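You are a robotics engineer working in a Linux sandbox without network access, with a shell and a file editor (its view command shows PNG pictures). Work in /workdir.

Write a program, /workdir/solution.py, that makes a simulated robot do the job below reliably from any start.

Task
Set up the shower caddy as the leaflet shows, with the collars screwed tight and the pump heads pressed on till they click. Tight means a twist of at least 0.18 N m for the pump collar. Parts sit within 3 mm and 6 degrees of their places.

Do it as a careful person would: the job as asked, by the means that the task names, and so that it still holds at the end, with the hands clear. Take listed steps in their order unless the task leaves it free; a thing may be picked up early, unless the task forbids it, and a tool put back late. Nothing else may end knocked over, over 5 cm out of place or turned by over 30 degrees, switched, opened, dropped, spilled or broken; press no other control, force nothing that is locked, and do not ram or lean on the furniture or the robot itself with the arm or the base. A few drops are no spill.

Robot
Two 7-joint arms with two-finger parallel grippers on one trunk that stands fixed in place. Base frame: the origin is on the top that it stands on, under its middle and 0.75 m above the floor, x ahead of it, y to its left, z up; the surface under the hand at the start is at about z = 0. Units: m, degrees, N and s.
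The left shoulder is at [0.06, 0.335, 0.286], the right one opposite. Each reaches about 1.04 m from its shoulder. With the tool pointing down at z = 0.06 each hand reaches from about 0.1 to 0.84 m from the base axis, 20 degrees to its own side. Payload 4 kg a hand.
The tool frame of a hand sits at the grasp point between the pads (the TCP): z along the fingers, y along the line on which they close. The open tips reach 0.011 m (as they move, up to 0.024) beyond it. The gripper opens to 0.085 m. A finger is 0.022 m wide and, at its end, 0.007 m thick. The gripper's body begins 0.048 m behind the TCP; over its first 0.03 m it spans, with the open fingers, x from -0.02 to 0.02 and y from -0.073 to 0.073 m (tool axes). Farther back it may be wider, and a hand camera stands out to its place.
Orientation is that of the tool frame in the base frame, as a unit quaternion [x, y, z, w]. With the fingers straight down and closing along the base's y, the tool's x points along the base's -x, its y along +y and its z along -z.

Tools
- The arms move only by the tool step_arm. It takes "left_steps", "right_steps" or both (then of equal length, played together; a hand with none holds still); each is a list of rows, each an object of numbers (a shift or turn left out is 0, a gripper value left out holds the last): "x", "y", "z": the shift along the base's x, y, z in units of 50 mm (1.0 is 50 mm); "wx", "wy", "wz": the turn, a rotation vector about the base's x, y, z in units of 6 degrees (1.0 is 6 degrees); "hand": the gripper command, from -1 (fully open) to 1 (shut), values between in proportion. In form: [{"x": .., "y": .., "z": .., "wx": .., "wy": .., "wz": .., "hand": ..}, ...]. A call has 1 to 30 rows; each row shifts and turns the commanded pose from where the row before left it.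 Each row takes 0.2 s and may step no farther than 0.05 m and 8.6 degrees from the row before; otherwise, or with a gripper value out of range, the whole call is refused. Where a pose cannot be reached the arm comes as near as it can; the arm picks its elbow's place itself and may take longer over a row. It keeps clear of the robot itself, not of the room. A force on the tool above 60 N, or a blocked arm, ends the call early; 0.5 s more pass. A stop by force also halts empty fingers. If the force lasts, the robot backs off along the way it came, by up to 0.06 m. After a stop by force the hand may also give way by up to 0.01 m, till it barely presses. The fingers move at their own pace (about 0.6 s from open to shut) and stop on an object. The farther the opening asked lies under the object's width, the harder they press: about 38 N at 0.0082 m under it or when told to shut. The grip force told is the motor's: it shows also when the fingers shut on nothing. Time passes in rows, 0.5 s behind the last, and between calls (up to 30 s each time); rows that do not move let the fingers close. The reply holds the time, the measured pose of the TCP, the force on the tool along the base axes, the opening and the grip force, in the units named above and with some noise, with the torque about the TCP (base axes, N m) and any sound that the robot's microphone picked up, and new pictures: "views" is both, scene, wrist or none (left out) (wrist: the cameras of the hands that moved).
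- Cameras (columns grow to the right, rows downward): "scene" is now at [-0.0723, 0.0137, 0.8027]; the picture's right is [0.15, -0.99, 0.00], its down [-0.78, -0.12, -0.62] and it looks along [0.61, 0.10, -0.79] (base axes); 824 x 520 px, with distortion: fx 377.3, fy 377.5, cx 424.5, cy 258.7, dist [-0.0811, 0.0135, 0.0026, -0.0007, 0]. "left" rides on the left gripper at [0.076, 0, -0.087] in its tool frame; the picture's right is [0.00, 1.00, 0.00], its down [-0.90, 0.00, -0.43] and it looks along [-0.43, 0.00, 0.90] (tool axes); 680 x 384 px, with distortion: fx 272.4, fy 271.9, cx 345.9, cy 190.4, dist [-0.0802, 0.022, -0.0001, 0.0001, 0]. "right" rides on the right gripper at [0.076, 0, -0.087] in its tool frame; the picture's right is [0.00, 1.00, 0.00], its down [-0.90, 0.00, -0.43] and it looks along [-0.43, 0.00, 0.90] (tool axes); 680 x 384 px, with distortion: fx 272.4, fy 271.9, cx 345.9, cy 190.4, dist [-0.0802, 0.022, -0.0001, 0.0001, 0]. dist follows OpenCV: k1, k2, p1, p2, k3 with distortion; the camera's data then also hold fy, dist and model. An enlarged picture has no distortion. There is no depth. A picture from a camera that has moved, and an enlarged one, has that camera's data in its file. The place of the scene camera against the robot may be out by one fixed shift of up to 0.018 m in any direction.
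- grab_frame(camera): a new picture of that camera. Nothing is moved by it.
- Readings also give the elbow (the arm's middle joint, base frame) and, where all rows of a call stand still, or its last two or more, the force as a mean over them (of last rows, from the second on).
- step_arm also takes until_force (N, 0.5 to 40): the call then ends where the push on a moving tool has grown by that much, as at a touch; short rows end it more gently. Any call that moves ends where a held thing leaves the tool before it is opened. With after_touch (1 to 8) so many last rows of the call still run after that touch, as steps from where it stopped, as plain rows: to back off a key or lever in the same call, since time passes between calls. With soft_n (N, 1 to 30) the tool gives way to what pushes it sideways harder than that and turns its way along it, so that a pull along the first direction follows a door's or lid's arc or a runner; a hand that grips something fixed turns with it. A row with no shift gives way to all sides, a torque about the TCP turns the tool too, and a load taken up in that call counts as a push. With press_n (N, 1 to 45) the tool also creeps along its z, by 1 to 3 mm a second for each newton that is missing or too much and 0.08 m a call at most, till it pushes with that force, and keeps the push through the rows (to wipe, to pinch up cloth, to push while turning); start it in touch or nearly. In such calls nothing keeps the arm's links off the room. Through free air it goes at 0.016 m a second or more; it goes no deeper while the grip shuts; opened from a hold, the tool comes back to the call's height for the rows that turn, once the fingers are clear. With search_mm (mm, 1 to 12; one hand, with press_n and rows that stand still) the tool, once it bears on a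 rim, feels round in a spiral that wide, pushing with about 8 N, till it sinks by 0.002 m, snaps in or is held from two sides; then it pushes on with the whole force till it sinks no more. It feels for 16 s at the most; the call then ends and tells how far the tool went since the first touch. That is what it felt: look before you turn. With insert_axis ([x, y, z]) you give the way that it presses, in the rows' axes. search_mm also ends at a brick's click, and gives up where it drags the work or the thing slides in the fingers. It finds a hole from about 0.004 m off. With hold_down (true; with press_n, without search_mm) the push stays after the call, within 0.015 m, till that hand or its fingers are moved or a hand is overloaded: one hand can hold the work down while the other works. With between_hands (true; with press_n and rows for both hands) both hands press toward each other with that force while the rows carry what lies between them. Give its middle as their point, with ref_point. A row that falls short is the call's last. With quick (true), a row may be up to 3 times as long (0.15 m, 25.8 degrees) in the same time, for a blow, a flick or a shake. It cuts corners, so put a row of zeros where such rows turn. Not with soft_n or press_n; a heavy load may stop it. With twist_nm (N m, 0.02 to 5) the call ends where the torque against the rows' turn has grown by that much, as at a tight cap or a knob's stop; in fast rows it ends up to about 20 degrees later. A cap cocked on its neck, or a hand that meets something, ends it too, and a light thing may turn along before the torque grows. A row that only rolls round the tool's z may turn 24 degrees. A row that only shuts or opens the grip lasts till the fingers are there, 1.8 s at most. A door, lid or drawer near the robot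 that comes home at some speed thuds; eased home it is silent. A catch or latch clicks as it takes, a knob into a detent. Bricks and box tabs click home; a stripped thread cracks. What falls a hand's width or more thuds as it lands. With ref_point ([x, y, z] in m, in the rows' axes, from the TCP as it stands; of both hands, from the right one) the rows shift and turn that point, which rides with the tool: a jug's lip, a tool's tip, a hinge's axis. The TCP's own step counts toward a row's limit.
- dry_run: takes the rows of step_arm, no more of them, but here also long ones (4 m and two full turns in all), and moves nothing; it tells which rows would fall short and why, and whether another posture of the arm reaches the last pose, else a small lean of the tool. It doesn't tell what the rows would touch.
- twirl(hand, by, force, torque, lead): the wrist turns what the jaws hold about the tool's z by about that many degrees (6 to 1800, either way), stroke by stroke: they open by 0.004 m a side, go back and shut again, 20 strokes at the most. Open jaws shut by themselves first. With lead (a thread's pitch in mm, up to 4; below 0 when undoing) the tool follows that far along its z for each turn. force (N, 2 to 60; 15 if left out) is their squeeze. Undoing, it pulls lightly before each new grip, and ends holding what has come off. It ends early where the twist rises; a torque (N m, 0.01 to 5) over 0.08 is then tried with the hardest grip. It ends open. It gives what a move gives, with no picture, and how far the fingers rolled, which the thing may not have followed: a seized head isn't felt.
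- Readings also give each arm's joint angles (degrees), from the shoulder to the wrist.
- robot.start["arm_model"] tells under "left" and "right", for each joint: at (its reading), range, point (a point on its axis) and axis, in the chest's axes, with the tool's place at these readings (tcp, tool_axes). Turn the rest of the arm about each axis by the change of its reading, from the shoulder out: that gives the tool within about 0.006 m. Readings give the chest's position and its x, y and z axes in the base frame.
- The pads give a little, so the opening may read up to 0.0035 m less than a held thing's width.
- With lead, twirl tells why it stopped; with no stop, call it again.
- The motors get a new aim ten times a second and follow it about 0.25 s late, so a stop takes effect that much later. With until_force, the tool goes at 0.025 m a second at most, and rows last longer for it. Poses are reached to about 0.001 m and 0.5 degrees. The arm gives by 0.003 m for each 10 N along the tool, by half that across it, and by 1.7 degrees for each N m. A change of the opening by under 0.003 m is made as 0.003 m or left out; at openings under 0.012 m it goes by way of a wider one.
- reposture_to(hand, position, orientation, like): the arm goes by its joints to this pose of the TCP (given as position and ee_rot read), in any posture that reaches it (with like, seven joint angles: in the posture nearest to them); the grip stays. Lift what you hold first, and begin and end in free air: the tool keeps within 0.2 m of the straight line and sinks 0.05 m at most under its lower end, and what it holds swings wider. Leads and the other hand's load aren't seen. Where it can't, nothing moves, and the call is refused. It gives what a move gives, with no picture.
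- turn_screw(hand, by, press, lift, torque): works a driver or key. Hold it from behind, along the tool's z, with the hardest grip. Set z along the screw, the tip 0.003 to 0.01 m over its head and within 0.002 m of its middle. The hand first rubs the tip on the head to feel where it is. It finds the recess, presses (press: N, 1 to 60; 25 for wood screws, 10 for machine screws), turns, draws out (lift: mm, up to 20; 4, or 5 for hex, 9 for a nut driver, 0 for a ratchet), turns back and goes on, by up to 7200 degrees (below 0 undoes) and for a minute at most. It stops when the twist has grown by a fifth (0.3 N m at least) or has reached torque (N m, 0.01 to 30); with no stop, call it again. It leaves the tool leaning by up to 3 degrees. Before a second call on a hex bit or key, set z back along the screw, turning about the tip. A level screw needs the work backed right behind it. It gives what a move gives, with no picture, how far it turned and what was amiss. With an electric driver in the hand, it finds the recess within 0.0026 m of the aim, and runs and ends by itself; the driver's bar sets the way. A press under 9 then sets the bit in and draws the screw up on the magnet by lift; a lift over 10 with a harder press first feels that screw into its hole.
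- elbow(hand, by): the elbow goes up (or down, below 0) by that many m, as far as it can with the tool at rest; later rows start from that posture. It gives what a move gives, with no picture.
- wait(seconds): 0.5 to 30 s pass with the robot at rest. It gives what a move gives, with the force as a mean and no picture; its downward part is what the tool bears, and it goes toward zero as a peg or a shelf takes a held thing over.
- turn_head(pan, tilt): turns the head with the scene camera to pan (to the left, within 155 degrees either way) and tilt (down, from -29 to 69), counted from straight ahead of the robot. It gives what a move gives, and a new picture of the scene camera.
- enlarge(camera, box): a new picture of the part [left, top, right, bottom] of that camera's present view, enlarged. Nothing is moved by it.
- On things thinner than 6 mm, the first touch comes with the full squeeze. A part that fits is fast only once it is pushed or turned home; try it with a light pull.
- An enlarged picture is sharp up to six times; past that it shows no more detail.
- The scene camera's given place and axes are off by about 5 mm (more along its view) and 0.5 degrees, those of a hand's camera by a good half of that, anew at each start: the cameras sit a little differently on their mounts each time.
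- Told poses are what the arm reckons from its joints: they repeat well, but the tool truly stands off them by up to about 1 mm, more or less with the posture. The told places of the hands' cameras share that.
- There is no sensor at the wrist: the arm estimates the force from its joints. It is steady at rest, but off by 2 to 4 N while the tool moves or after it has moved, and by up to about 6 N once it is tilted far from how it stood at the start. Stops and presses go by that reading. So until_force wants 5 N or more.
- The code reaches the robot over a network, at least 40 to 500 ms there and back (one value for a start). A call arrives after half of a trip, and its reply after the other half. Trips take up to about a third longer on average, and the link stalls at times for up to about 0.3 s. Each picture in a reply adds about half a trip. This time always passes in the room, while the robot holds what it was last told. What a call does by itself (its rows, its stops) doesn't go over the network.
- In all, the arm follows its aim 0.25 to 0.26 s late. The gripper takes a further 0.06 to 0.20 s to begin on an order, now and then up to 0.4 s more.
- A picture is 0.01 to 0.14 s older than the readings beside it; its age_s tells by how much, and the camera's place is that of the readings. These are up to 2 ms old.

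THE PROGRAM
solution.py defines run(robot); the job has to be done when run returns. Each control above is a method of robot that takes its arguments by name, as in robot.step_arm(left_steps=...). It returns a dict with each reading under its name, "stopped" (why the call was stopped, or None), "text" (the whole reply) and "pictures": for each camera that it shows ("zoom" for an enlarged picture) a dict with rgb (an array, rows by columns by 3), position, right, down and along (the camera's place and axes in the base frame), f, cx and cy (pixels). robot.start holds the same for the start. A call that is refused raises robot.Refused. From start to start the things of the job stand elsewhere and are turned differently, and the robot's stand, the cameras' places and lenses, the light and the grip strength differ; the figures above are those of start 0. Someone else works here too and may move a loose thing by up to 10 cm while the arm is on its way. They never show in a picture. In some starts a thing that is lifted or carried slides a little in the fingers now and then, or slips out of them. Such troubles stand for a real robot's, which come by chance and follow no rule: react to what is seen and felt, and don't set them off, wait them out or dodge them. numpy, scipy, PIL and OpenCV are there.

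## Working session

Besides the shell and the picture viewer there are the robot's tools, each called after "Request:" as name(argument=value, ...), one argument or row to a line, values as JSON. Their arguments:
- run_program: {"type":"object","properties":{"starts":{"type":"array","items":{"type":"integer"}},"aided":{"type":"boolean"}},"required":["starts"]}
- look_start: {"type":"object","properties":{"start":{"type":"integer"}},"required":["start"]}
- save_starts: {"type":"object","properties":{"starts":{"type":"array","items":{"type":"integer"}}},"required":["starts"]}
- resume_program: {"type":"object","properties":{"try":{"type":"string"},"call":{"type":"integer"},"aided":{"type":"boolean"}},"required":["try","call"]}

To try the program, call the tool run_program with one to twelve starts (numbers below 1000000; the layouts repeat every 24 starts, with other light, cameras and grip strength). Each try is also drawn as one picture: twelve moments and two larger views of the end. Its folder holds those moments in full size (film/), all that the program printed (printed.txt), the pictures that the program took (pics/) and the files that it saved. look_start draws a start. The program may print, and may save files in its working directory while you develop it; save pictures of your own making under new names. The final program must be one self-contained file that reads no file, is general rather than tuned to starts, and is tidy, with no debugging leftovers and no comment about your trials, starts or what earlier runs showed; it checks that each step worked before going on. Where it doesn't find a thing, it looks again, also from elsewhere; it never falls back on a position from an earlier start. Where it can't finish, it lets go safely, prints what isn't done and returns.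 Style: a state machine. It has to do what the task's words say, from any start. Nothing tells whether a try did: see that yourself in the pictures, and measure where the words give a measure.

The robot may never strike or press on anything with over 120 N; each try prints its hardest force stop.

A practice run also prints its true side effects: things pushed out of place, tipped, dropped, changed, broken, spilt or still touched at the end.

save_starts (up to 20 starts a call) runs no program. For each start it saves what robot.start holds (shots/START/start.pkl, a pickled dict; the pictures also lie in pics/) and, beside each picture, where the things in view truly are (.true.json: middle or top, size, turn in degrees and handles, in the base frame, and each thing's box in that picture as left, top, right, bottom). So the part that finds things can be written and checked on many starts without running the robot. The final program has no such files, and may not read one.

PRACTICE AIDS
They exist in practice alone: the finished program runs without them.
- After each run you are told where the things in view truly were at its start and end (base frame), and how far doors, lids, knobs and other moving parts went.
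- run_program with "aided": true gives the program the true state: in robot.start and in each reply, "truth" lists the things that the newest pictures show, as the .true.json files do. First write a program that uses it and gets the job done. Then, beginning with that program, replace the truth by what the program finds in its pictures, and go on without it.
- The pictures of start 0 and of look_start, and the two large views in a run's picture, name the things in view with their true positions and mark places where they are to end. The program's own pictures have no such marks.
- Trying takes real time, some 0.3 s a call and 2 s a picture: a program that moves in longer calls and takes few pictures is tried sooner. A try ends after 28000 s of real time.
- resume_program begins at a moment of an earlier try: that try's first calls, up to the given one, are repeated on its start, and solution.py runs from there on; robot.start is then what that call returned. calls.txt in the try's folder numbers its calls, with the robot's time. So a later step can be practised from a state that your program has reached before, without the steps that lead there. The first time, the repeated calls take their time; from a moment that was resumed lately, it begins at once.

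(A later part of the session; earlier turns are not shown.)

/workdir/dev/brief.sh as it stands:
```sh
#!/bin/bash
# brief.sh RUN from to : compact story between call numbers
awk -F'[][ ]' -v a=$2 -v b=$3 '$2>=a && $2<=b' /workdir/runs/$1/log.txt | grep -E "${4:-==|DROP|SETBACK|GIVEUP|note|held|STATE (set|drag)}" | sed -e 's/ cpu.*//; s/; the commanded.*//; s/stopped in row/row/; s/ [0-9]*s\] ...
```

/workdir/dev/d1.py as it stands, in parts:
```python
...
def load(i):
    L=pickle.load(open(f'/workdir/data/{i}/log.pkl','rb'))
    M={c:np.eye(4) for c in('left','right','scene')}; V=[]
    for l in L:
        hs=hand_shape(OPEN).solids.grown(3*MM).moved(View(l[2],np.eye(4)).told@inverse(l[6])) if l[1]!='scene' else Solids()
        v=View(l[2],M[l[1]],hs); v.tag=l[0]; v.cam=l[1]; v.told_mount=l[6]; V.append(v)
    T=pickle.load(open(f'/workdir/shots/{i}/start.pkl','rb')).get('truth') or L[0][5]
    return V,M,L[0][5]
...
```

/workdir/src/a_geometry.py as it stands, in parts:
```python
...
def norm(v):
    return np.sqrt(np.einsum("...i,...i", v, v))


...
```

```bash
cd /workdir; dev/brief.sh 021_start9 440 500 'grid|soap|feel|caddy' 200 | head -32; grep -E "mount" runs/021_start9/log.txt; echo; for s in 6 10 11 14 16 20; do grep -E "(held|sight) soap" runs/021_start$s/log.txt | tail -3 | cut -c1-190; done; awk '/^def soap_shape/,/^$/' src/b_models.py
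```

```text
[441] == grid right cost 0.8 lean 0 w 58 from [626.6,-517.5,11.7] y-8.2 t0.0
[444] sight grid #[443,444] d[-0.5,0.5,0.5] r[0.0,0.1,0.1] p0.77 (0.75:1.6/0.79:0.9) c0.59 TRUE[-0.1,-0.1,0.2] t0 y172.0
[445] feel met=False tool [625.9,-517.8,39.7] y-98.4 t179.9 part F[-0.4,1.1,2.4]
[450] held grid #[449,450] firm p0.73 loose p0.76 [-0.5,-0.1,3.2] [-0.0,-0.1,-0.1] firm (0.77:1.5/0.66:0.9) TRUE[0.4,-0.7,-0.6] t0 y-121.0
[450] sight caddy #[449] d[-0.0,0.4,0.3] r[-0.0,-0.0,-0.0] p0.73 (0.73:0.6) c0.29 TRUE[0.6,-0.5,-1.6] t0 y59.0
[451] feel met=False tool [546.4,-43.8,77.8] y-31.2 t179.8 part [545.8,-43.5,48.0] y58.9 t0.3 F[1.3,0.2,2.5]
[452] feel met=True tool [545.8,-43.5,68.0] y-31.3 t179.5 part [545.0,-43.2,38.2] y58.8 t0.4 F[1.6,0.3,3.3]
[456] sight grid #[455,456] d[-0.8,0.7,-0.2] r[0.5,0.5,-0.1] p0.79 (0.78:1.4/0.79:0.9) c0.44 TRUE[0.0,-0.9,0.7] t0 y-121.0
[456] == soap right cost 0.5 lean 0 w 44 from [524.8,-385.3,10.5] y-3.6 t0.0
[459] sight soap #[458,459] d[-0.2,1.0,0.1] r[0.0,-0.0,-0.1] p0.62 (0.75:1.2/0.41:1.0) c0.63 TRUE[0.4,-1.8,1.3] t0 y176.0
[460] feel met=False tool [524.8,-384.4,36.3] y-93.8 t179.8 part F[0.0,0.8,2.9]
[465] held soap #[464,465] firm p0.66 loose p0.67 [0.0,-0.1,-1.2] [-0.0,0.5,-0.3] firm (0.77:0.9/0.37:0.5) TRUE[1.1,-0.8,1.9] t0 y-121.0
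[465] sight caddy #[464] d[0.1,-0.2,0.4] r[-0.0,-0.0,-0.0] p0.77 (0.77:0.6) c0.20 TRUE[0.5,-0.3,-1.7] t0 y59.0
[466] feel met=False tool [546.2,-43.9,85.1] y-31.1 t179.8 part [545.8,-43.5,59.7] y59.0 t0.2 F[0.7,0.2,1.0]
[467] feel met=False tool [546.5,-44.4,76.4] y-31.6 t179.8 part [546.1,-44.1,51.0] y58.5 t0.1 F[1.0,-1.3,4.8]
[471] sight soap #[470,471] d[1.1,-0.2,-0.5] r[0.9,-1.0,-0.6] p0.73 (0.81:1.2/0.55:0.8) c0.81 TRUE[1.4,-0.5,0.5] t0 y-122.0
[476] feel met=False tool [497.7,199.9,34.9] y54.3 t140.7 part F[1.0,0.2,-0.7]
[482] sight caddy #[481] d[0.5,0.6,-0.0] r[-0.0,0.0,0.0] p0.69 (0.69:0.2) c-0.25 TRUE[0.0,-0.8,-1.2] t0 y59.0
[485] sight caddy #[484] d[0.1,-0.3,0.0] r[-0.0,0.0,0.0] p0.76 (0.76:0.2) c-0.37 UNFIT TRUE[-0.1,-0.6,-1.3] t0 y59.0
[486] feel met=False tool [512.3,-72.6,121.5] y-122.0 t130.5 part [504.7,-84.2,122.3] y-121.5 t179.3 F[1.2,0.7,-2.6]
[487] feel met=False tool [512.7,-71.5,94.2] y-121.8 t131.2 part [505.3,-83.2,94.8] y-120.9 t179.7 F[0.3,-2.0,1.8]
[500] sight caddy #[496,498,500] d[-0.4,-0.4,-0.2] r[0.0,-0.1,0.0] p0.61 (0.53:1.2/0.67:1.1/0.62:1.1) c0.01 TRUE[0.3,-0.2,-1.1] t0 y59.0
[500] sight soap #[496,498,500] d[1.9,-0.8,-0.5] r[-0.5,-0.7,-0.8] p0.67 (0.65:1.2/0.63:1.2/0.64:1.0) c0.71 TRUE[0.4,-0.2,0.6] t0 y-122.0
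[40 103s]   mount [0.1, -0.0, 1.0] [-0.24, -0.26, 0.05]
[40 103s]   mount [0.9, -0.1, -0.7] [0.43, 0.13, 0.14]
[40 103s]   mount [-6.6, -3.1, 7.9] [0.53, -0.28, 0.0]
[49 129s]   mount [0.1, -0.0, 1.0] [-0.24, -0.27, 0.05]
[49 129s]   mount [1.3, -0.0, -0.6] [0.44, 0.09, 0.09]
[49 129s]   mount [-6.0, -3.5, 7.8] [0.5, -0.31, 0.01]

[560 1480s]   held soap #[559, 560] firm p0.76 loose p0.78 [-1.1, 0.3, 0.4] [0.3, -1.5, 0.1] firm (0.70:0.9/0.75:0.5) TRUE[0.3, 0.1, 0.0] t2 y-49.0
[566 1489s]   sight soap #[565, 566] d[1.0, 1.2, -0.8] r[1.2, 0.1, 0.0] p0.77 (0.75:1.2/0.73:0.8) c0.82 TRUE[-0.2, -0.1, 0.8] t0 y-49.0
[587 1530s]   sight soap #[583, 585, 587] d[1.0, 1.6, -1.0] r[-0.4, 0.4, -0.1] p0.64 (0.60:1.2/0.63:1.2/0.56:0.7) c0.77 TRUE[-0.3, -0.5, 1.0] t0 y-49.0
[445 1195s]   held soap #[444, 445] firm p0.71 loose p0.77 [0.9, 0.5, -1.4] [-0.3, 0.8, 0.1] SLID (0.73:0.9/0.75:0.5) TRUE[-0.3, -0.3, 0.9] t2 y-169.0
[451 1202s]   sight soap #[450, 451] d[-0.1, 0.5, -1.0] r[0.7, 1.5, -0.3] p0.81 (0.78:1.2/0.77:0.6) c0.80 TRUE[-0.1, -0.3, 1.0] t0 y-169.0
[472 1240s]   sight soap #[468, 470, 472] d[0.3, 1.3, -0.6] r[1.8, -0.9, 0.0] p0.71 (0.56:1.2/0.66:1.2/0.81:1.2) c0.83 TRUE[-0.2, -0.5, 0.6] t0 y-169.0
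[404 1094s]   held soap #[403, 404] firm p0.71 loose p0.71 [-0.1, 0.1, -0.0] [-0.4, 0.0, -0.5] firm (0.70:0.9/0.63:0.6) TRUE[0.8, -0.8, -0.3] t2 y-45.0
[410 1100s]   sight soap #[409, 410] d[1.1, 0.5, 0.6] r[0.6, -1.6, 0.3] p0.68 (0.73:1.2/0.54:0.8) c0.84 TRUE[0.6, -0.3, -0.6] t0 y-44.0
[434 1147s]   sight soap #[429, 431, 434] d[0.8, 0.3, -0.7] r[0.5, 1.0, 0.6] p0.58 (0.50:1.2/0.54:1.2/0.68:0.7) c0.83 TRUE[-1.0, 0.3, 0.7] t0 y-44.0
[787 2104s]   held soap #[786, 787] firm p0.76 loose p0.76 [-0.1, 0.1, -0.2] [-0.8, 0.2, -0.2] firm (0.77:1.0/0.65:0.5) TRUE[1.2, 0.0, 0.3] t179 y-73.0
[793 2112s]   sight soap #[792, 793] d[0.1, 0.0, -0.0] r[-0.3, -1.0, 0.0] p0.72 (0.75:1.2/0.62:0.9) c0.79 TRUE[1.3, 0.1, 0.0] t180 y-73.0
[820 2168s]   sight soap #[814, 816, 820] d[-0.0, 0.5, -0.1] r[0.5, 0.7, -0.9] p0.65 (0.64:1.1/0.71:1.1/0.51:1.2) c0.89 TRUE[1.7, 0.7, 0.1] t180 y-73.0
[539 1253s]   held soap #[538, 539] firm p0.63 loose p0.68 [1.9, 0.1, -3.7] [-0.5, 4.0, -0.7] firm (0.70:0.9/0.44:0.6) TRUE[1.0, 0.4, 1.4] t0 y101.0
[545 1259s]   sight soap #[544, 545] d[1.7, -0.1, -0.9] r[-0.7, -1.1, 0.5] p0.71 (0.75:1.2/0.59:0.9) c0.81 TRUE[0.2, 1.3, 0.9] t0 y101.0
[569 1306s]   sight soap #[564, 566, 569] d[2.0, 0.7, -0.2] r[-0.4, -0.0, 0.3] p0.61 (0.53:1.2/0.59:1.1/0.65:1.1) c0.77 TRUE[-1.1, -0.4, 0.2] t0 y101.0
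[455 1199s]   sight soap #[454, 455] d[-0.2, 1.2, 0.4] r[2.5, 0.2, -0.1] p0.74 (0.76:1.2/0.64:0.8) c0.69 TRUE[0.0, -0.1, -0.4] t0 y158.0
[469 1222s]   sight soap #[467, 468, 469] d[0.5, 1.0, -0.4] r[1.5, 3.0, 0.2] p0.75 (0.72:1.1/0.00:0.0/0.72:1.1) c0.68 TRUE[-0.9, 0.0, 0.4] t0 y158.0
[499 1276s]   sight soap #[493, 495, 499] d[0.3, 0.6, 0.1] r[0.4, -0.3, 0.1] p0.68 (0.78:1.2/0.58:1.2/0.57:0.8) c0.77 TRUE[-0.1, -0.5, -0.1] t0 y158.0
def soap_shape():
    return Shape("green").box((44, 70, 22), (0, 0, 11), 3.7, 3.7)
```

```bash
cd /workdir; cat > dev/final.py <<'EOF'
"""final.py RUN... : true offsets of the parts from their seats at the end (caddy frame, mm)"""
import sys, glob, pickle, numpy as np
for pat in sys.argv[1:]:
  for d in sorted(glob.glob(f'/workdir/runs/{pat}*'), key=lambda d: (d.split('_start')[0], int(d.split('start')[-1]))):
    try: R = pickle.load(open(d + '/rec.pkl', 'rb'))
    except Exception as e: continue
    T = [r[9] for r in R if r[0] == 'view' and len(r) > 9 and r[9]]
    if not T: continue
    last = {}
    for t in T[-6:]:
        for x in t: last[x['name']] = x
    c = last.get('shower caddy')
    if not c: continue
    a = np.radians(c['yaw']); Rm = np.array([[np.cos(a), np.sin(a)], [-np.sin(a), np.cos(a)]])
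    def loc(n): return Rm @ (np.array(last[n]['centre'][:2]) - c['centre'][:2]) * 1000 - (128, 0) if n in last else np.full(2, np.nan)
    s, g, di = loc('olive soap'), loc('soap grid'), loc('drip dish')
    if not np.linalg.norm(s) < 20: continue
    print(d.split('/')[-1], 'dish', di.round(1), 'grid', g.round(1), 'soap', s.round(1), 'soap-grid', (s - g).round(1), round(np.linalg.norm(s - g), 1), 'base', (Rm.T @ (s - g)).round(0), 'yaw', (last['olive soap']['yaw'] - c['yaw'] + 90) % 180 - 90)
EOF
python3 dev/final.py 016 017 018 019 020 021
```

```text
016_start6 dish [-0.5 -1.8] grid [-0.5 -1.8] soap [ 0.2 -1.1] soap-grid [0.7 0.7] 1.0 base [-1. -0.] yaw -1.0
018_start2 dish [-1.   0.2] grid [-1.   0.2] soap [-1.   1.2] soap-grid [-0.  1.] 1.0 base [-0. -1.] yaw 0.0
018_start4 dish [ 0.1 -0.8] grid [ 1.1 -1. ] soap [-0.1 -2.8] soap-grid [-1.3 -1.8] 2.2 base [ 2. -1.] yaw -2.0
018_start8 dish [ 0.  -0.8] grid [ 0.  -0.8] soap [ 1.  -0.7] soap-grid [1. 0.] 1.0 base [-0.  1.] yaw 0.0
018_start13 dish [0.1 0.5] grid [-0.9  1.6] soap [1.1 1.5] soap-grid [ 2.  -0.1] 2.0 base [ 2. -0.] yaw 0.0
018_start18 dish [-0.8  1.2] grid [-1.1  2.2] soap [-0.8  1.2] soap-grid [ 0.3 -1. ] 1.0 base [-1. -0.] yaw 0.0
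018_start19 dish [0.7 1.4] grid [0.7 1.4] soap [ 0.7 -1.4] soap-grid [ 0.  -2.8] 2.8 base [2. 2.] yaw 0.0
018_start22 dish [-0.6  0.7] grid [-1.2  1.9] soap [ 0.1 -0.6] soap-grid [ 1.3 -2.5] 2.8 base [-2.  2.] yaw 1.0
019_start11 dish [ 0.8 -0.3] grid [0.1 0.5] soap [ 1.4 -1. ] soap-grid [ 1.4 -1.5] 2.0 base [0. 2.] yaw -1.0
019_start16 dish [-6.2 -0.2] grid [-4.2 -0.5] soap [ 0.9 -0.4] soap-grid [5.1 0.1] 5.1 base [ 1. -5.] yaw 0.0
019_start20 dish [-0.1  1. ] grid [-0.1  1. ] soap [-0.1  1. ] soap-grid [0. 0.] 0.0 base [0. 0.] yaw 0.0
020_start0 dish [0.2 0.1] grid [0.2 0.1] soap [ 0.5 -0.8] soap-grid [ 0.4 -0.9] 1.0 base [ 0. -1.] yaw 0.0
020_start1 dish [ 0.5 -0.2] grid [ 0.4 -1.2] soap [ 0.4 -1.2] soap-grid [0. 0.] 0.0 base [0. 0.] yaw 0.0
020_start3 dish [ 0.3 -0.1] grid [0.1 0.8] soap [0.1 0.8] soap-grid [0. 0.] 0.0 base [0. 0.] yaw 0.0
020_start5 dish [0.5 0.1] grid [ 0.2 -1.3] soap [0.8 1.5] soap-grid [0.6 2.8] 2.8 base [2. 2.] yaw 0.0
020_start7 dish [-0.1 -0.6] grid [-0.9 -1.3] soap [ 1.3 -0.8] soap-grid [2.2 0.5] 2.2 base [ 2. -1.] yaw 0.0
020_start15 dish [-0.1  0.9] grid [-0.1  0.9] soap [-0.4 -0.4] soap-grid [-0.3 -1.4] 1.4 base [ 1. -1.] yaw 1.0
020_start17 dish [-0.8 -1.6] grid [-0.8 -1.6] soap [-0.4 -2.5] soap-grid [ 0.3 -0.9] 1.0 base [0. 1.] yaw 0.0
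021_start6 dish [-0.5 -1.8] grid [-0.5 -1.8] soap [-0.5 -1.8] soap-grid [0. 0.] 0.0 base [0. 0.] yaw -1.0
021_start9 dish [-0.2  0.9] grid [-0.2  0.9] soap [ 0.5 -2.1] soap-grid [ 0.7 -3.1] 3.2 base [ 3. -1.] yaw -1.0
021_start10 dish [-0.5  0.7] grid [-0.3  1.7] soap [-0.7 -0.3] soap-grid [-0.4 -2. ] 2.0 base [-0.  2.] yaw 0.0
021_start11 dish [-0.  -1.5] grid [-0.  -1.5] soap [-0.7 -2.2] soap-grid [-0.7 -0.7] 1.0 base [1. 0.] yaw 0.0
021_start14 dish [1.  1.3] grid [0.1 1.6] soap [-0.2  0.7] soap-grid [-0.3 -1. ] 1.0 base [-1. -0.] yaw 0.0
021_start16 dish [0.3 1.8] grid [0.3 1.8] soap [0.4 2.7] soap-grid [0.2 1. ] 1.0 base [ 1. -0.] yaw 1.0
021_start20 dish [0.3 0.1] grid [0.3 0.1] soap [-0.1  1. ] soap-grid [-0.4  0.9] 1.0 base [-0.  1.] yaw 0.0
```

```bash
cd /workdir; grep -h "note soap" runs/021_start9/log.txt | cut -c1-150; cat > scratch/q1.py <<'EOF'
import re, glob, collections, numpy as np
S = collections.defaultdict(list)
for f in glob.glob('/workdir/runs/02[01]_*/log.txt')+glob.glob('/workdir/runs/018_*/log.txt'):
    for l in open(f):
        m = re.search(r'held (.*?) #.* firm p([\d.]+) loose p([\d.]+) (\[.*?\]) (\[.*?\]) (\w+) \(([\d.]+):([\d.]+)/([\d.]+):([\d.]+)\)(?: TRUE(\[.*?\]))?', l)
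        if m: S[m[1].split()[-1]].append((float(m[2]), float(m[3]), np.linalg.norm(eval(m[4])), m[6] == 'SLID', float(m[10]), np.linalg.norm(eval(m[11])) if m[11] else np.nan, f.split('/')[-2], l.strip()))
for k, v in S.items():
    a = np.array([x[:6] for x in v], float)
    print(k, len(a), 'blind', (a[:, 4] < 0.25).sum(), 'slid', int(a[:, 3].sum()), 'slid&blind', ((a[:, 4] < 0.25) & (a[:, 3] > 0)).sum(), 'err', np.nanpercentile(a[:, 5], [50, 90, 100]).round(1))
for k, v in S.items():
    for x in v:
        if x[5] > 3.5 and k != 'head': print(x[6], x[7][:170].replace(', ', ','))
EOF
python3 scratch/q1.py; sed -n '/^def refine/,/^def calibrate/p' src/c_vision.py
```

```text
[40 103s]   note soap [524.8, -385.3, 10.5] y-3.6 t0.0 p0.56 c0.73 s4.04 TRUE[0.2, -0.7, 1.5] t0 y176.0
bottle 85 blind 7 slid 13 slid&blind 3 err [ 1.1  1.9 14.9]
tube 72 blind 0 slid 8 slid&blind 0 err [ 1.   1.9 22. ]
collar 83 blind 2 slid 11 slid&blind 0 err [1.  2.5 9.5]
head 67 blind 6 slid 12 slid&blind 3 err [1.2 1.7 4.5]
plate 89 blind 53 slid 14 slid&blind 12 err [ 1.  11.1 28.2]
dish 26 blind 1 slid 3 slid&blind 0 err [0.9 1.7 2. ]
grid 21 blind 0 slid 0 slid&blind 0 err [1.1 1.6 1.7]
soap 31 blind 0 slid 10 slid&blind 0 err [ 1.2  3.5 29.9]
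brush 34 blind 1 slid 17 slid&blind 1 err [ 1.8  8.  23. ]
020_start17 [80 171s]   held purple bottle #[79,80] firm p0.34 loose p0.47 [3.0,-2.3,18.1] [0.6,-1.3,-1.4] SLID (0.45:0.9/0.48:0.9) TRUE[-5.4,0.1,-13.9] t1 y-110.0
018_start4 [91 203s]   held orange bottle #[90,91] firm p0.61 loose p0.68 [4.9,-0.0,10.2] [0.6,6.8,0.3] SLID (0.68:0.5/0.00:0.0) TRUE[0.5,3.1,1.8] t1 y8.0
020_start7 [175 356s]   held tube #[174,175] firm p0.20 loose p0.26 [-11.8,0.9,14.9] [-0.9,-7.5,-0.0] SLID (0.42:1.1/0.18:2.2) TRUE[4.1,11.1,18.5] t84 y4.0
020_start7 [188 382s]   held tube #[187,188] firm p0.15 loose p0.28 [3.5,1.2,0.6] [2.0,-8.7,-0.5] SLID (0.34:1.7/0.19:1.3) TRUE[-8.9,16.7,4.7] t33 y98.0
020_start7 [191 385s]   held tube #[190,191] firm p0.20 loose p0.29 [-2.4,-1.7,1.4] [1.8,-8.1,0.0] SLID (0.35:1.6/0.20:1.3) TRUE[-7.5,9.9,1.5] t24 y99.0
021_start6 [149 344s]   held collar #[148,149] firm p0.22 loose p0.43 [-4.1,0.3,-0.4] [0.4,5.0,0.6] SLID (0.57:0.9/0.29:1.1) TRUE[5.0,1.6,7.7] t2 y-31.0
021_start6 [152 348s]   held collar #[151,152] firm p0.36 loose p0.37 [-7.3,0.0,1.0] [0.7,-14.6,-0.7] firm (0.47:1.1/0.23:1.1) TRUE[6.2,1.5,7.0] t7 y-31.0
021_start6 [161 378s]   held collar #[160,161] firm p0.37 loose p0.39 [-7.5,-0.2,1.3] [0.9,-14.5,-0.3] firm (0.48:1.1/0.24:1.1) TRUE[5.2,2.5,6.9] t7 y-31.0
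021_start6 [170 409s]   held collar #[169,170] firm p0.36 loose p0.38 [-7.5,0.2,1.4] [0.4,-14.8,0.0] firm (0.45:1.1/0.24:1.1) TRUE[6.2,1.7,6.3] t6 y-31.0
021_start14 [367 1051s]   held teal plate #[366,367] firm p0.59 loose p0.80 [-3.3,0.2,6.0] [-0.3,2.8,-0.4] SLID (0.80:1.1/0.00:0.0) TRUE[0.2,-0.7,6.4] t2 y107.0
021_start14 [370 1054s]   held teal plate #[369,370] firm p0.71 loose p0.83 [-6.1,-0.4,4.6] [0.5,-3.6,0.2] SLID (0.83:1.1/0.00:0.0) TRUE[2.5,1.0,13.7] t4 y107.0
021_start14 [373 1057s]   held teal plate #[372,373] firm p0.84 loose p0.85 [1.9,0.0,-1.8] [-0.1,0.3,0.1] firm (0.84:1.1/0.00:0.0) TRUE[1.2,-0.0,13.9] t1 y107.0
021_start14 [391 1096s]   held purple plate #[390,391] firm p0.67 loose p0.77 [-9.1,-0.1,7.0] [-0.3,-6.3,0.8] SLID (0.77:0.7/0.00:0.0) TRUE[3.1,1.1,10.4] t1 y107.0
021_start14 [394 1099s]   held purple plate #[393,394] firm p0.78 loose p0.83 [3.2,0.0,-2.3] [-0.1,1.5,0.1] firm (0.78:1.1/0.00:0.0) TRUE[2.3,1.0,11.4] t6 y107.0
021_start14 [635 1733s]   held orange plate #[634,635] firm p0.82 loose p0.83 [0.3,0.0,-0.5] [0.0,-0.1,0.0] firm (0.82:1.1/0.00:0.0) TRUE[-3.6,15.1,-23.5] t90 y135.0
021_start14 [648 1770s]   held orange plate #[647,648] firm p0.83 loose p0.82 [0.4,0.0,-0.2] [-0.0,-0.1,0.1] firm (0.83:1.1/0.00:0.0) TRUE[-2.7,10.8,-23.6] t90 y134.0
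021_start14 [679 1853s]   held orange plate #[678,679] firm p0.79 loose p0.80 [0.4,-0.3,-0.7] [-0.7,-0.4,-0.1] firm (0.79:1.2/0.00:0.0) TRUE[0.7,-1.7,-24.3] t90 y133.0
021_start14 [692 1896s]   held orange plate #[691,692] firm p0.80 loose p0.81 [0.1,-0.3,-1.2] [-0.0,-0.2,0.1] firm (0.80:1.2/0.00:0.0) TRUE[-0.1,5.1,-24.8] t90 y129.0
021_start14 [701 1924s]   held orange plate #[700,701] firm p0.81 loose p0.82 [0.7,-0.1,-0.2] [0.2,0.1,-0.0] firm (0.81:1.2/0.00:0.0) TRUE[1.3,6.6,-23.8] t90 y127.0
021_start14 [710 1953s]   held orange plate #[709,710] firm p0.81 loose p0.81 [0.2,-0.1,-0.4] [-0.1,-0.2,0.1] firm (0.81:1.2/0.00:0.0) TRUE[2.2,13.1,-23.6] t90 y118.0
020_start5 [611 1393s]   held teal plate #[610,611] firm p0.73 loose p0.77 [1.3,-0.1,-2.0] [0.2,-0.2,-0.0] firm (0.75:1.1/0.57:0.3) TRUE[1.9,2.3,-2.3] t6 y148.0
021_start6 [387 1119s]   held teal plate #[386,387] firm p0.47 loose p0.77 [6.6,0.3,3.0] [-0.5,27.9,-0.5] SLID (0.77:1.0/0.00:0.0) TRUE[2.1,1.7,4.6] t1 y-49.0
020_start1 [706 1702s]   held teal plate #[705,706] firm p0.64 loose p0.73 [-2.9,-0.1,3.0] [-0.2,-1.1,0.1] SLID (0.75:1.3/0.67:1.2) TRUE[-0.3,0.5,5.5] t0 y5.0
020_start1 [709 1706s]   held teal plate #[708,709] firm p0.71 loose p0.73 [-2.3,-0.8,4.2] [0.6,0.4,-0.5] firm (0.74:1.3/0.61:0.9) TRUE[-0.0,-0.3,5.1] t1 y5.0
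018_start2 [441 1157s]   held soap #[440,441] firm p0.73 loose p0.77 [0.3,0.1,-1.5] [0.1,1.7,-0.0] firm (0.72:0.9/0.66:0.7) TRUE[0.0,1.6,-29.7] t0 y-1.0
018_start22 [421 1072s]   held soap #[420,421] firm p0.77 loose p0.80 [0.5,-0.5,-0.9] [-0.5,0.6,-0.1] firm (0.80:0.9/0.61:0.5) TRUE[2.4,-0.7,-29.7] t0 y-161.0
018_start8 [441 1185s]   held soap #[440,441] firm p0.69 loose p0.73 [0.3,0.3,-1.7] [0.6,1.7,0.2] firm (0.72:0.9/0.56:0.6) TRUE[3.0,0.1,-29.7] t0 y89.0
020_start7 [755 1840s]   held brush #[754,755] firm p0.37 loose p0.45 [-3.8,1.7,12.4] [0.8,-7.9,0.6] SLID (0.42:0.4/0.43:0.7) TRUE[7.4,-9.4,14.1] t1 y-55.0
020_start7 [758 1844s]   held brush #[757,758] firm p0.38 loose p0.45 [-3.8,-1.8,5.1] [1.6,0.7,-0.1] SLID (0.56:0.3/0.40:1.3) TRUE[9.1,-10.3,18.4] t8 y-55.0
020_start7 [761 1847s]   held brush #[760,761] firm p0.36 loose p0.42 [-4.3,-0.5,2.0] [-0.3,-2.4,-0.1] firm (0.44:0.3/0.33:1.3) TRUE[9.2,-10.0,18.1] t7 y-55.0
020_start1 [1034 2491s]   held brush #[1033,1034] firm p0.68 loose p0.80 [-6.5,-2.0,4.3] [0.9,-0.6,-0.4] SLID (0.79:0.9/0.60:0.1) TRUE[-6.8,0.6,3.7] t1 y6.0
020_start1 [1037 2495s]   held brush #[1036,1037] firm p0.77 loose p0.77 [-0.2,0.1,-0.4] [-0.1,-0.3,0.5] firm (0.77:0.9/0.67:0.4) TRUE[-7.0,0.2,4.1] t0 y6.0
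018_start2 [458 1186s]   held brush #[457,458] firm p0.60 loose p0.71 [-5.3,-0.6,4.5] [-1.3,0.6,0.4] SLID (0.79:1.0/0.48:0.5) TRUE[-5.0,2.5,3.5] t1 y-1.0
018_start2 [461 1189s]   held brush #[460,461] firm p0.70 loose p0.70 [-0.0,0.2,-0.1] [0.0,-0.2,0.1] firm (0.78:1.0/0.47:0.5) TRUE[-5.2,2.4,3.4] t0 y-1.0
018_start19 [425 1224s]   held brush #[424,425] firm p0.49 loose p0.66 [-3.8,0.7,3.2] [0.2,1.0,0.2] SLID (0.68:1.0/0.57:0.6) TRUE[-3.0,2.1,4.6] t1 y136.0
018_start19 [428 1227s]   held brush #[427,428] firm p0.63 loose p0.64 [-0.1,-0.1,2.1] [0.2,0.9,-0.2] firm (0.68:1.0/0.49:0.5) TRUE[-3.5,1.7,3.1] t1 y137.0
def refine(shape, pose, views, others, doubt, reaches=(6, 3, 1.5), axes=None):
    """Align the model's edges with all views. doubt: deviations (mm, degrees) in the given axes or the pose's."""
    axes = np.kron(np.eye(2), pose[:3, :3] if axes is None else axes)
    prior = axes @ np.diag(np.r_[np.array(doubt[:3]) * MM, np.radians(doubt[3:])] ** -2) @ axes.T
    anchor, matches = pose, []
    for reach in np.array(reaches) * MM:
        matches = [m for m in (match_edges(v, shape, pose, others, reach) for v in views) if m]
        arms = [levers(m, pose[:3, 3]) for m in matches]
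        twist, pull = np.zeros(6), prior @ difference(anchor, pose)
        for width in reach * np.array([0.6, 0.45, 0.3, 0.2, 0.2]):
            stiffness, force = prior.copy(), pull.copy()
            for match, arm in zip(matches, arms):
                offset, support = match.nearest(arm @ twist, width)
                weighted = arm.T * weights(match, support)
                stiffness += weighted @ arm
                force += weighted @ offset
            twist = np.linalg.solve(stiffness, force)
        pose = nudged(pose, twist)
    return pose


def edge_support(shape, pose, views, others, width=0.6):
    """Mean support of the visible model edges, and how many views' worth of them there are."""
    matches = [m for m in (match_edges(v, shape, pose, others, 3 * width * MM) for v in views) if m]
    support = np.concatenate([[]] + [m.nearest(np.zeros(len(m.rows)), width * MM)[1] for m in matches])
    return support.sum() / (len(support) + 5), len(support) / (0.4 * len(shape.edges))


def mark_support(shape, pose, view, others):
    """How much the picture varies at each of the shape's marks that shows."""
    points, normals = apply(pose, shape.marks[:, :3]), spin(pose, shape.marks[:, 3:])
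    pixels, _ = view.project(points)
    shown = view.contains(pixels, 4) & (angle_between(normals, view.eye - points) < 72)
    shown &= ~(others + view.robot).hide(view.eye, points)
    if not shown.any():
        return []
    tangent = view.project(points + MM * pose[:3, 0])[0][shown] - pixels[shown]
    gx, gy = (sample(image, pixels[None, shown])[0] for image in view.slopes(1.5 if norm(tangent).mean() > 4 else 0.8))
    height = norm(gx * unit(tangent)[:, :1] + gy * unit(tangent)[:, 1:])
    return height ** 2 / (height ** 2 + 0.07 ** 2)


def upset_odds(shape, pose, views, others):
    """By how many edge points and marks the pictures favour the thing's being the other way up."""
    def evidence(pose):
        matches = filter(None, (match_edges(view, shape, pose, others, 2.5 * MM) for view in views))
        supports = [match.nearest(np.zeros(len(match.rows)), 0.8 * MM)[1] for match in matches]
        return (np.concatenate([[], *supports, *(mark_support(shape, pose, view, others) for view in views)]) - 0.35).sum()
    return evidence(pose @ shape.upset) - evidence(pose)


def calibrate(things, views, others, reaches=(8, 5, 3, 2, 1.5, 1.5)):
```

```bash
cd /workdir; awk '/^def tray_shape/,/^$/' src/b_models.py; sed -n '/^class Shape/,/^def /p' src/b_models.py | head -120; grep -h "note soap" runs/02[01]_*/log.txt | cut -c1-150 | head -20
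```

```text
def tray_shape(stocked=False):
    """The board with the slots for the name plates, with or without them; origin under the middle slot."""
    shape = Shape("wood", 5).box((270, 230, 12), (19.5, 0, 6), upright=6)
    skin, shape.step = shape.skin, 2.5
    for y in (-75, 0, 75) if stocked else ():
        shape.box((3.7, 50, 26), (0, y, 25))
    shape.skin = skin
    return shape

[40 98s]   note soap [749.6, -155.3, 10.5] y-44.8 t0.0 p0.63 c0.76 s4.38 TRUE[0.4, -0.7, 1.5] t0 y135.0
[1353 3004s]   note soap [777.0, -169.7, 10.5] y147.4 t0.0 p0.69 c0.50 s3.16 TRUE[-1.0, 0.7, 1.5] t0 y147.0
[1358 3014s]   note soap [776.0, -169.8, 10.5] y-31.6 t0.0 p0.56 c0.61 s3.71 TRUE[0.0, 0.8, 1.5] t0 y147.0
[40 101s]   note soap [609.7, -260.5, 10.5] y-36.6 t0.0 p0.56 c0.60 s3.56 TRUE[-0.7, 0.5, 1.5] t0 y144.0
[41 98s]   note soap [546.4, -258.0, 10.5] y116.0 t0.0 p0.58 c0.79 s4.21 TRUE[-1.4, -0.0, 1.5] t0 y116.0
[38 93s]   note soap [747.7, -105.2, 11.0] y-66.6 t24.5 p0.67 c0.74 s4.11 TRUE[0.4, 0.9, 0.0] t24 y113.0
[39 90s]   note soap [749.7, -154.8, 10.6] y135.6 t0.0 p0.53 c0.83 s4.34 TRUE[0.3, -1.2, 1.4] t0 y135.0
[38 92s]   note soap [631.9, -280.1, 10.6] y85.1 t0.0 p0.56 c0.80 s3.97 TRUE[0.1, 0.1, 1.4] t0 y86.0
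[39 93s]   note soap [750.0, -155.1, 10.5] y133.7 t0.0 p0.47 c0.69 s3.92 TRUE[0.0, -0.9, 1.5] t0 y135.0
[790 1731s]   note soap [751.4, -156.6, 10.5] y135.5 t0.0 p0.60 c0.66 s3.13 TRUE[-2.4, -0.4, 1.5] t0 y135.0
[798 1747s]   note soap [749.2, -157.1, 10.5] y135.3 t0.0 p0.51 c0.63 s3.56 TRUE[-0.2, 0.1, 1.5] t0 y135.0
[41 94s]   note soap [548.4, -275.9, 10.4] y-143.6 t0.0 p0.51 c0.79 s3.99 TRUE[-1.4, -1.1, 1.6] t0 y-144.0
[983 2305s]   note soap [588.6, -152.8, 50.5] y121.8 t0.0 p0.65 c0.80 s4.09 TRUE[0.4, -0.2, 1.5] t180 y122.0
[38 91s]   note soap [770.7, -132.9, 10.6] y-48.1 t0.0 p0.53 c0.81 s4.34 TRUE[0.3, -1.1, 1.4] t0 y132.0
[39 97s]   note soap [609.7, -268.2, 10.5] y159.7 t0.0 p0.51 c0.76 s3.98 TRUE[-0.8, 1.2, 1.5] t0 y-20.0
[39 102s]   note soap [716.7, -166.3, 10.6] y108.8 t0.0 p0.45 c0.76 s3.96 TRUE[1.3, 0.3, 1.4] t0 y111.0
[770 2077s]   note soap [535.7, -271.1, -1.5] y-41.5 t0.0 p0.61 c0.63 s2.97 TRUE[2.3, 0.1, 1.5] t180 y-42.0
[775 2085s]   note soap [536.2, -270.4, -1.5] y-42.8 t0.0 p0.62 c0.75 s4.37 TRUE[1.8, -0.6, 1.5] t180 y-42.0
[39 93s]   note soap [570.6, -290.3, 10.5] y89.1 t0.0 p0.57 c0.72 s3.82 TRUE[-0.6, 0.3, 1.5] t0 y90.0
[40 102s]   note soap [635.1, -277.8, 12.0] y-109.2 t20.4 p0.63 c0.68 s3.55 TRUE[0.1, 0.2, -0.3] t20 y71.0
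```

```bash
cd /workdir; grep -n "class Shape" src/*.py; sed -n '/^class Shape/,/^def /p' src/a_geometry.py | head -125
```

```text
src/a_geometry.py:157:class Shape:
class Shape:
    """A rigid model built in millimetres: solids, edge samples and coloured surface samples."""

    def __init__(self, colours="", step=3.0, trust=1.0):
        self.colours, self.step = frozenset(colours.split()), step
        self.trust = trust  # weight of the colour against the edges
        self.solids = Solids()
        self.edges = np.zeros((0, 14))  # core point, tangent, two face normals, radius, owner
        self.skin = np.zeros((0, 7))  # point, normal, area
        self.marks = np.zeros((0, 6))  # point and normal of print that tells which way is up
        self.hull = np.zeros((0, 3))
        self.hollow = None  # finer solids, where a finger may reach inside

    @property
    def middle(self):
        return (self.hull.min(0) + self.hull.max(0)) / 2

    @property
    def radius(self):
        return norm(self.hull - self.middle).max()

    @property
    def upset(self):
        """The turn that puts it on its head in the same place."""
        return frame(self.middle, turn(X, 180)) @ frame(-self.middle)

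    def cloud(self):
        return surface_points(self.solids, np.full(len(self.solids), 0.008))[0]

    def add_edge(self, points, tangent, first, second, radius=0.0):
        rows = np.zeros((len(points), 14))
        rows[:, :3], rows[:, 3:6], rows[:, 6:9], rows[:, 9:12] = points * MM, tangent, first, second
        rows[:, 12:] = radius * MM, len(self.solids) - 1
        self.edges = np.vstack([self.edges, rows])

    def add_skin(self, points, normal, area):
        rows = np.zeros((len(points), 7))
        rows[:, :3], rows[:, 3:6], rows[:, 6] = points * MM, normal, area
        self.skin = np.vstack([self.skin, rows])

    def box(self, size, middle, upright=0.0, level=0.0, axes=np.eye(3), drawn=True):
        """A box; upright and level are the radii of its z edges and of the others."""
        half, middle = np.array(size) / 2, np.array(middle, float)
        self.solids += Solids(frame(middle * MM, axes), half * MM, [False])
        corners = np.array(list(itertools.product((-1, 1), repeat=3)))
        self.hull = np.vstack([self.hull, (corners * (half - 0.4 * level) @ axes.T + middle) * MM])
        for i in range(3 if drawn else 0):
            j, k = (i + 1) % 3, (i + 2) % 3
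            radius, trim = (upright, level) if i == 2 else (level, upright)
            run = spaced(trim - half[i], half[i] - trim, self.step)[:, None] * axes[:, i]
            for a, b in itertools.product((-1, 1), repeat=2):
                core = middle + a * (half[j] - radius) * axes[:, j] + b * (half[k] - radius) * axes[:, k]
                self.add_edge(core + run, axes[:, i], a * axes[:, j], b * axes[:, k], radius)
            cells = np.array(list(itertools.product(*(spaced(-half[n], half[n], 2.5 * self.step) for n in (j, k)))))
            for a in (-1, 1):
                face = middle + a * half[i] * axes[:, i] + cells @ axes[:, [j, k]].T
                self.add_skin(face, a * axes[:, i], 4 * half[j] * half[k] / len(cells))
        return self

    def outline(self, size, middle, axes=np.eye(3)):
        """The rim of a rectangular pocket, or the border of a label, on the last solid."""
        half = np.array(size) / 2
        for i, a in itertools.product((0, 1), (-1, 1)):
            run = spaced(-half[i], half[i], self.step)[:, None] * axes[:, i]
            points = np.array(middle) + a * half[1 - i] * axes[:, 1 - i] + run
            self.add_edge(points, axes[:, i], axes[:, 2], axes[:, 2])
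        local = np.abs((self.skin[:, :3] / MM - middle) @ axes)
        self.skin = self.skin[~(local < np.r_[half, 0.1]).all(1)]
        return self

    def circle(self, radius, middle, up, axes=np.eye(3), sunk=False):
        angles = spaced(0, 2 * np.pi, min(self.step / radius, 0.4))
        rim = np.c_[np.cos(angles), np.sin(angles)] @ axes[:, :2].T
        face = up * axes[:, 2]
        self.add_edge(middle + radius * rim, np.cross(axes[:, 2], rim), face if sunk else rim, face)

    def cylinder(self, diameter, low, high, base=(0, 0, 0), axes=np.eye(3), rims=(-1, 1), drawn=True):
        radius, axis, base = diameter / 2, axes[:, 2], np.array(base, float)
        self.solids += Solids(frame((base + (low + high) / 2 * axis) * MM, axes),
                              np.array([radius, radius, (high - low) / 2]) * MM, [True])
        ring = spin(frame(rotation=axes), turn(Z, np.arange(0, 360, 30.0))[:, :, 0])
        for up, level in ((-1, low), (1, high)):
            self.hull = np.vstack([self.hull, (base + level * axis + radius * ring) * MM])
            if drawn and up in rims:
                self.circle(radius, base + level * axis, up, axes)
                self.add_skin(base + level * axis + 0.7 * radius * ring, up * axis, np.pi * radius ** 2 / 12)
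        if drawn:
            for side in (-1, 1):
                self.add_edge(base + spaced(low, high, self.step)[:, None] * axis, side * axis, 0, 0, radius)
            levels = spaced(low, high, 2.5 * self.step)
            for level in levels:
                self.add_skin(base + level * axis + radius * ring, ring,
                              np.pi * diameter * (high - low) / 12 / len(levels))
        return self

    def bore(self, diameter, level, up):
        """The mouth of a hole along z in the last solid."""
        self.circle(diameter / 2, level * Z, up, sunk=True)
        return self

    def lettering(self, length, depth, levels):
        """Lines of print along x on the faces at y = +-depth."""
        for side, level in itertools.product((-1, 1), levels):
            points = spaced(-length / 2, length / 2, 1)[:, None] * X + (0, side * depth, level)
            self.marks = np.vstack([self.marks, np.c_[points * MM, np.tile(side * Y, (len(points), 1))]])
        return self

    def contour(self, pose, eye):
        """Edge points, tangents and outward normals as seen from eye, and which of them face it."""
        edges = self.edges
        core, along = apply(pose, edges[:, :3]), spin(pose, edges[:, 3:6])
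        first, second, radius = spin(pose, edges[:, 6:9]), spin(pose, edges[:, 9:12]), edges[:, 12]
        ray = core - eye
        across = np.cross(along, ray)
        out = unit(across)
        out *= np.where((out * (first + second)).sum(-1) < 0, -1, 1)[..., None]
        sees = [(normal * ray).sum(-1) + radius <= 0 for normal in (first, second)]
        barrel = ~edges[:, 6:9].any(1)
        border = (sees[0] != sees[1]) | barrel
        swell = 1 / np.sqrt(np.maximum(1 - (radius / np.maximum(norm(across), 1e-6)) ** 2, 0.5))
        point = core + radius[:, None] * np.where(border[..., None], out * swell[..., None], unit(first + second))
        facing = (border | sees[0] & (radius < 1.6 * MM)) & (norm(across) > 0.2 * norm(ray))
        return point, along, out, facing
```

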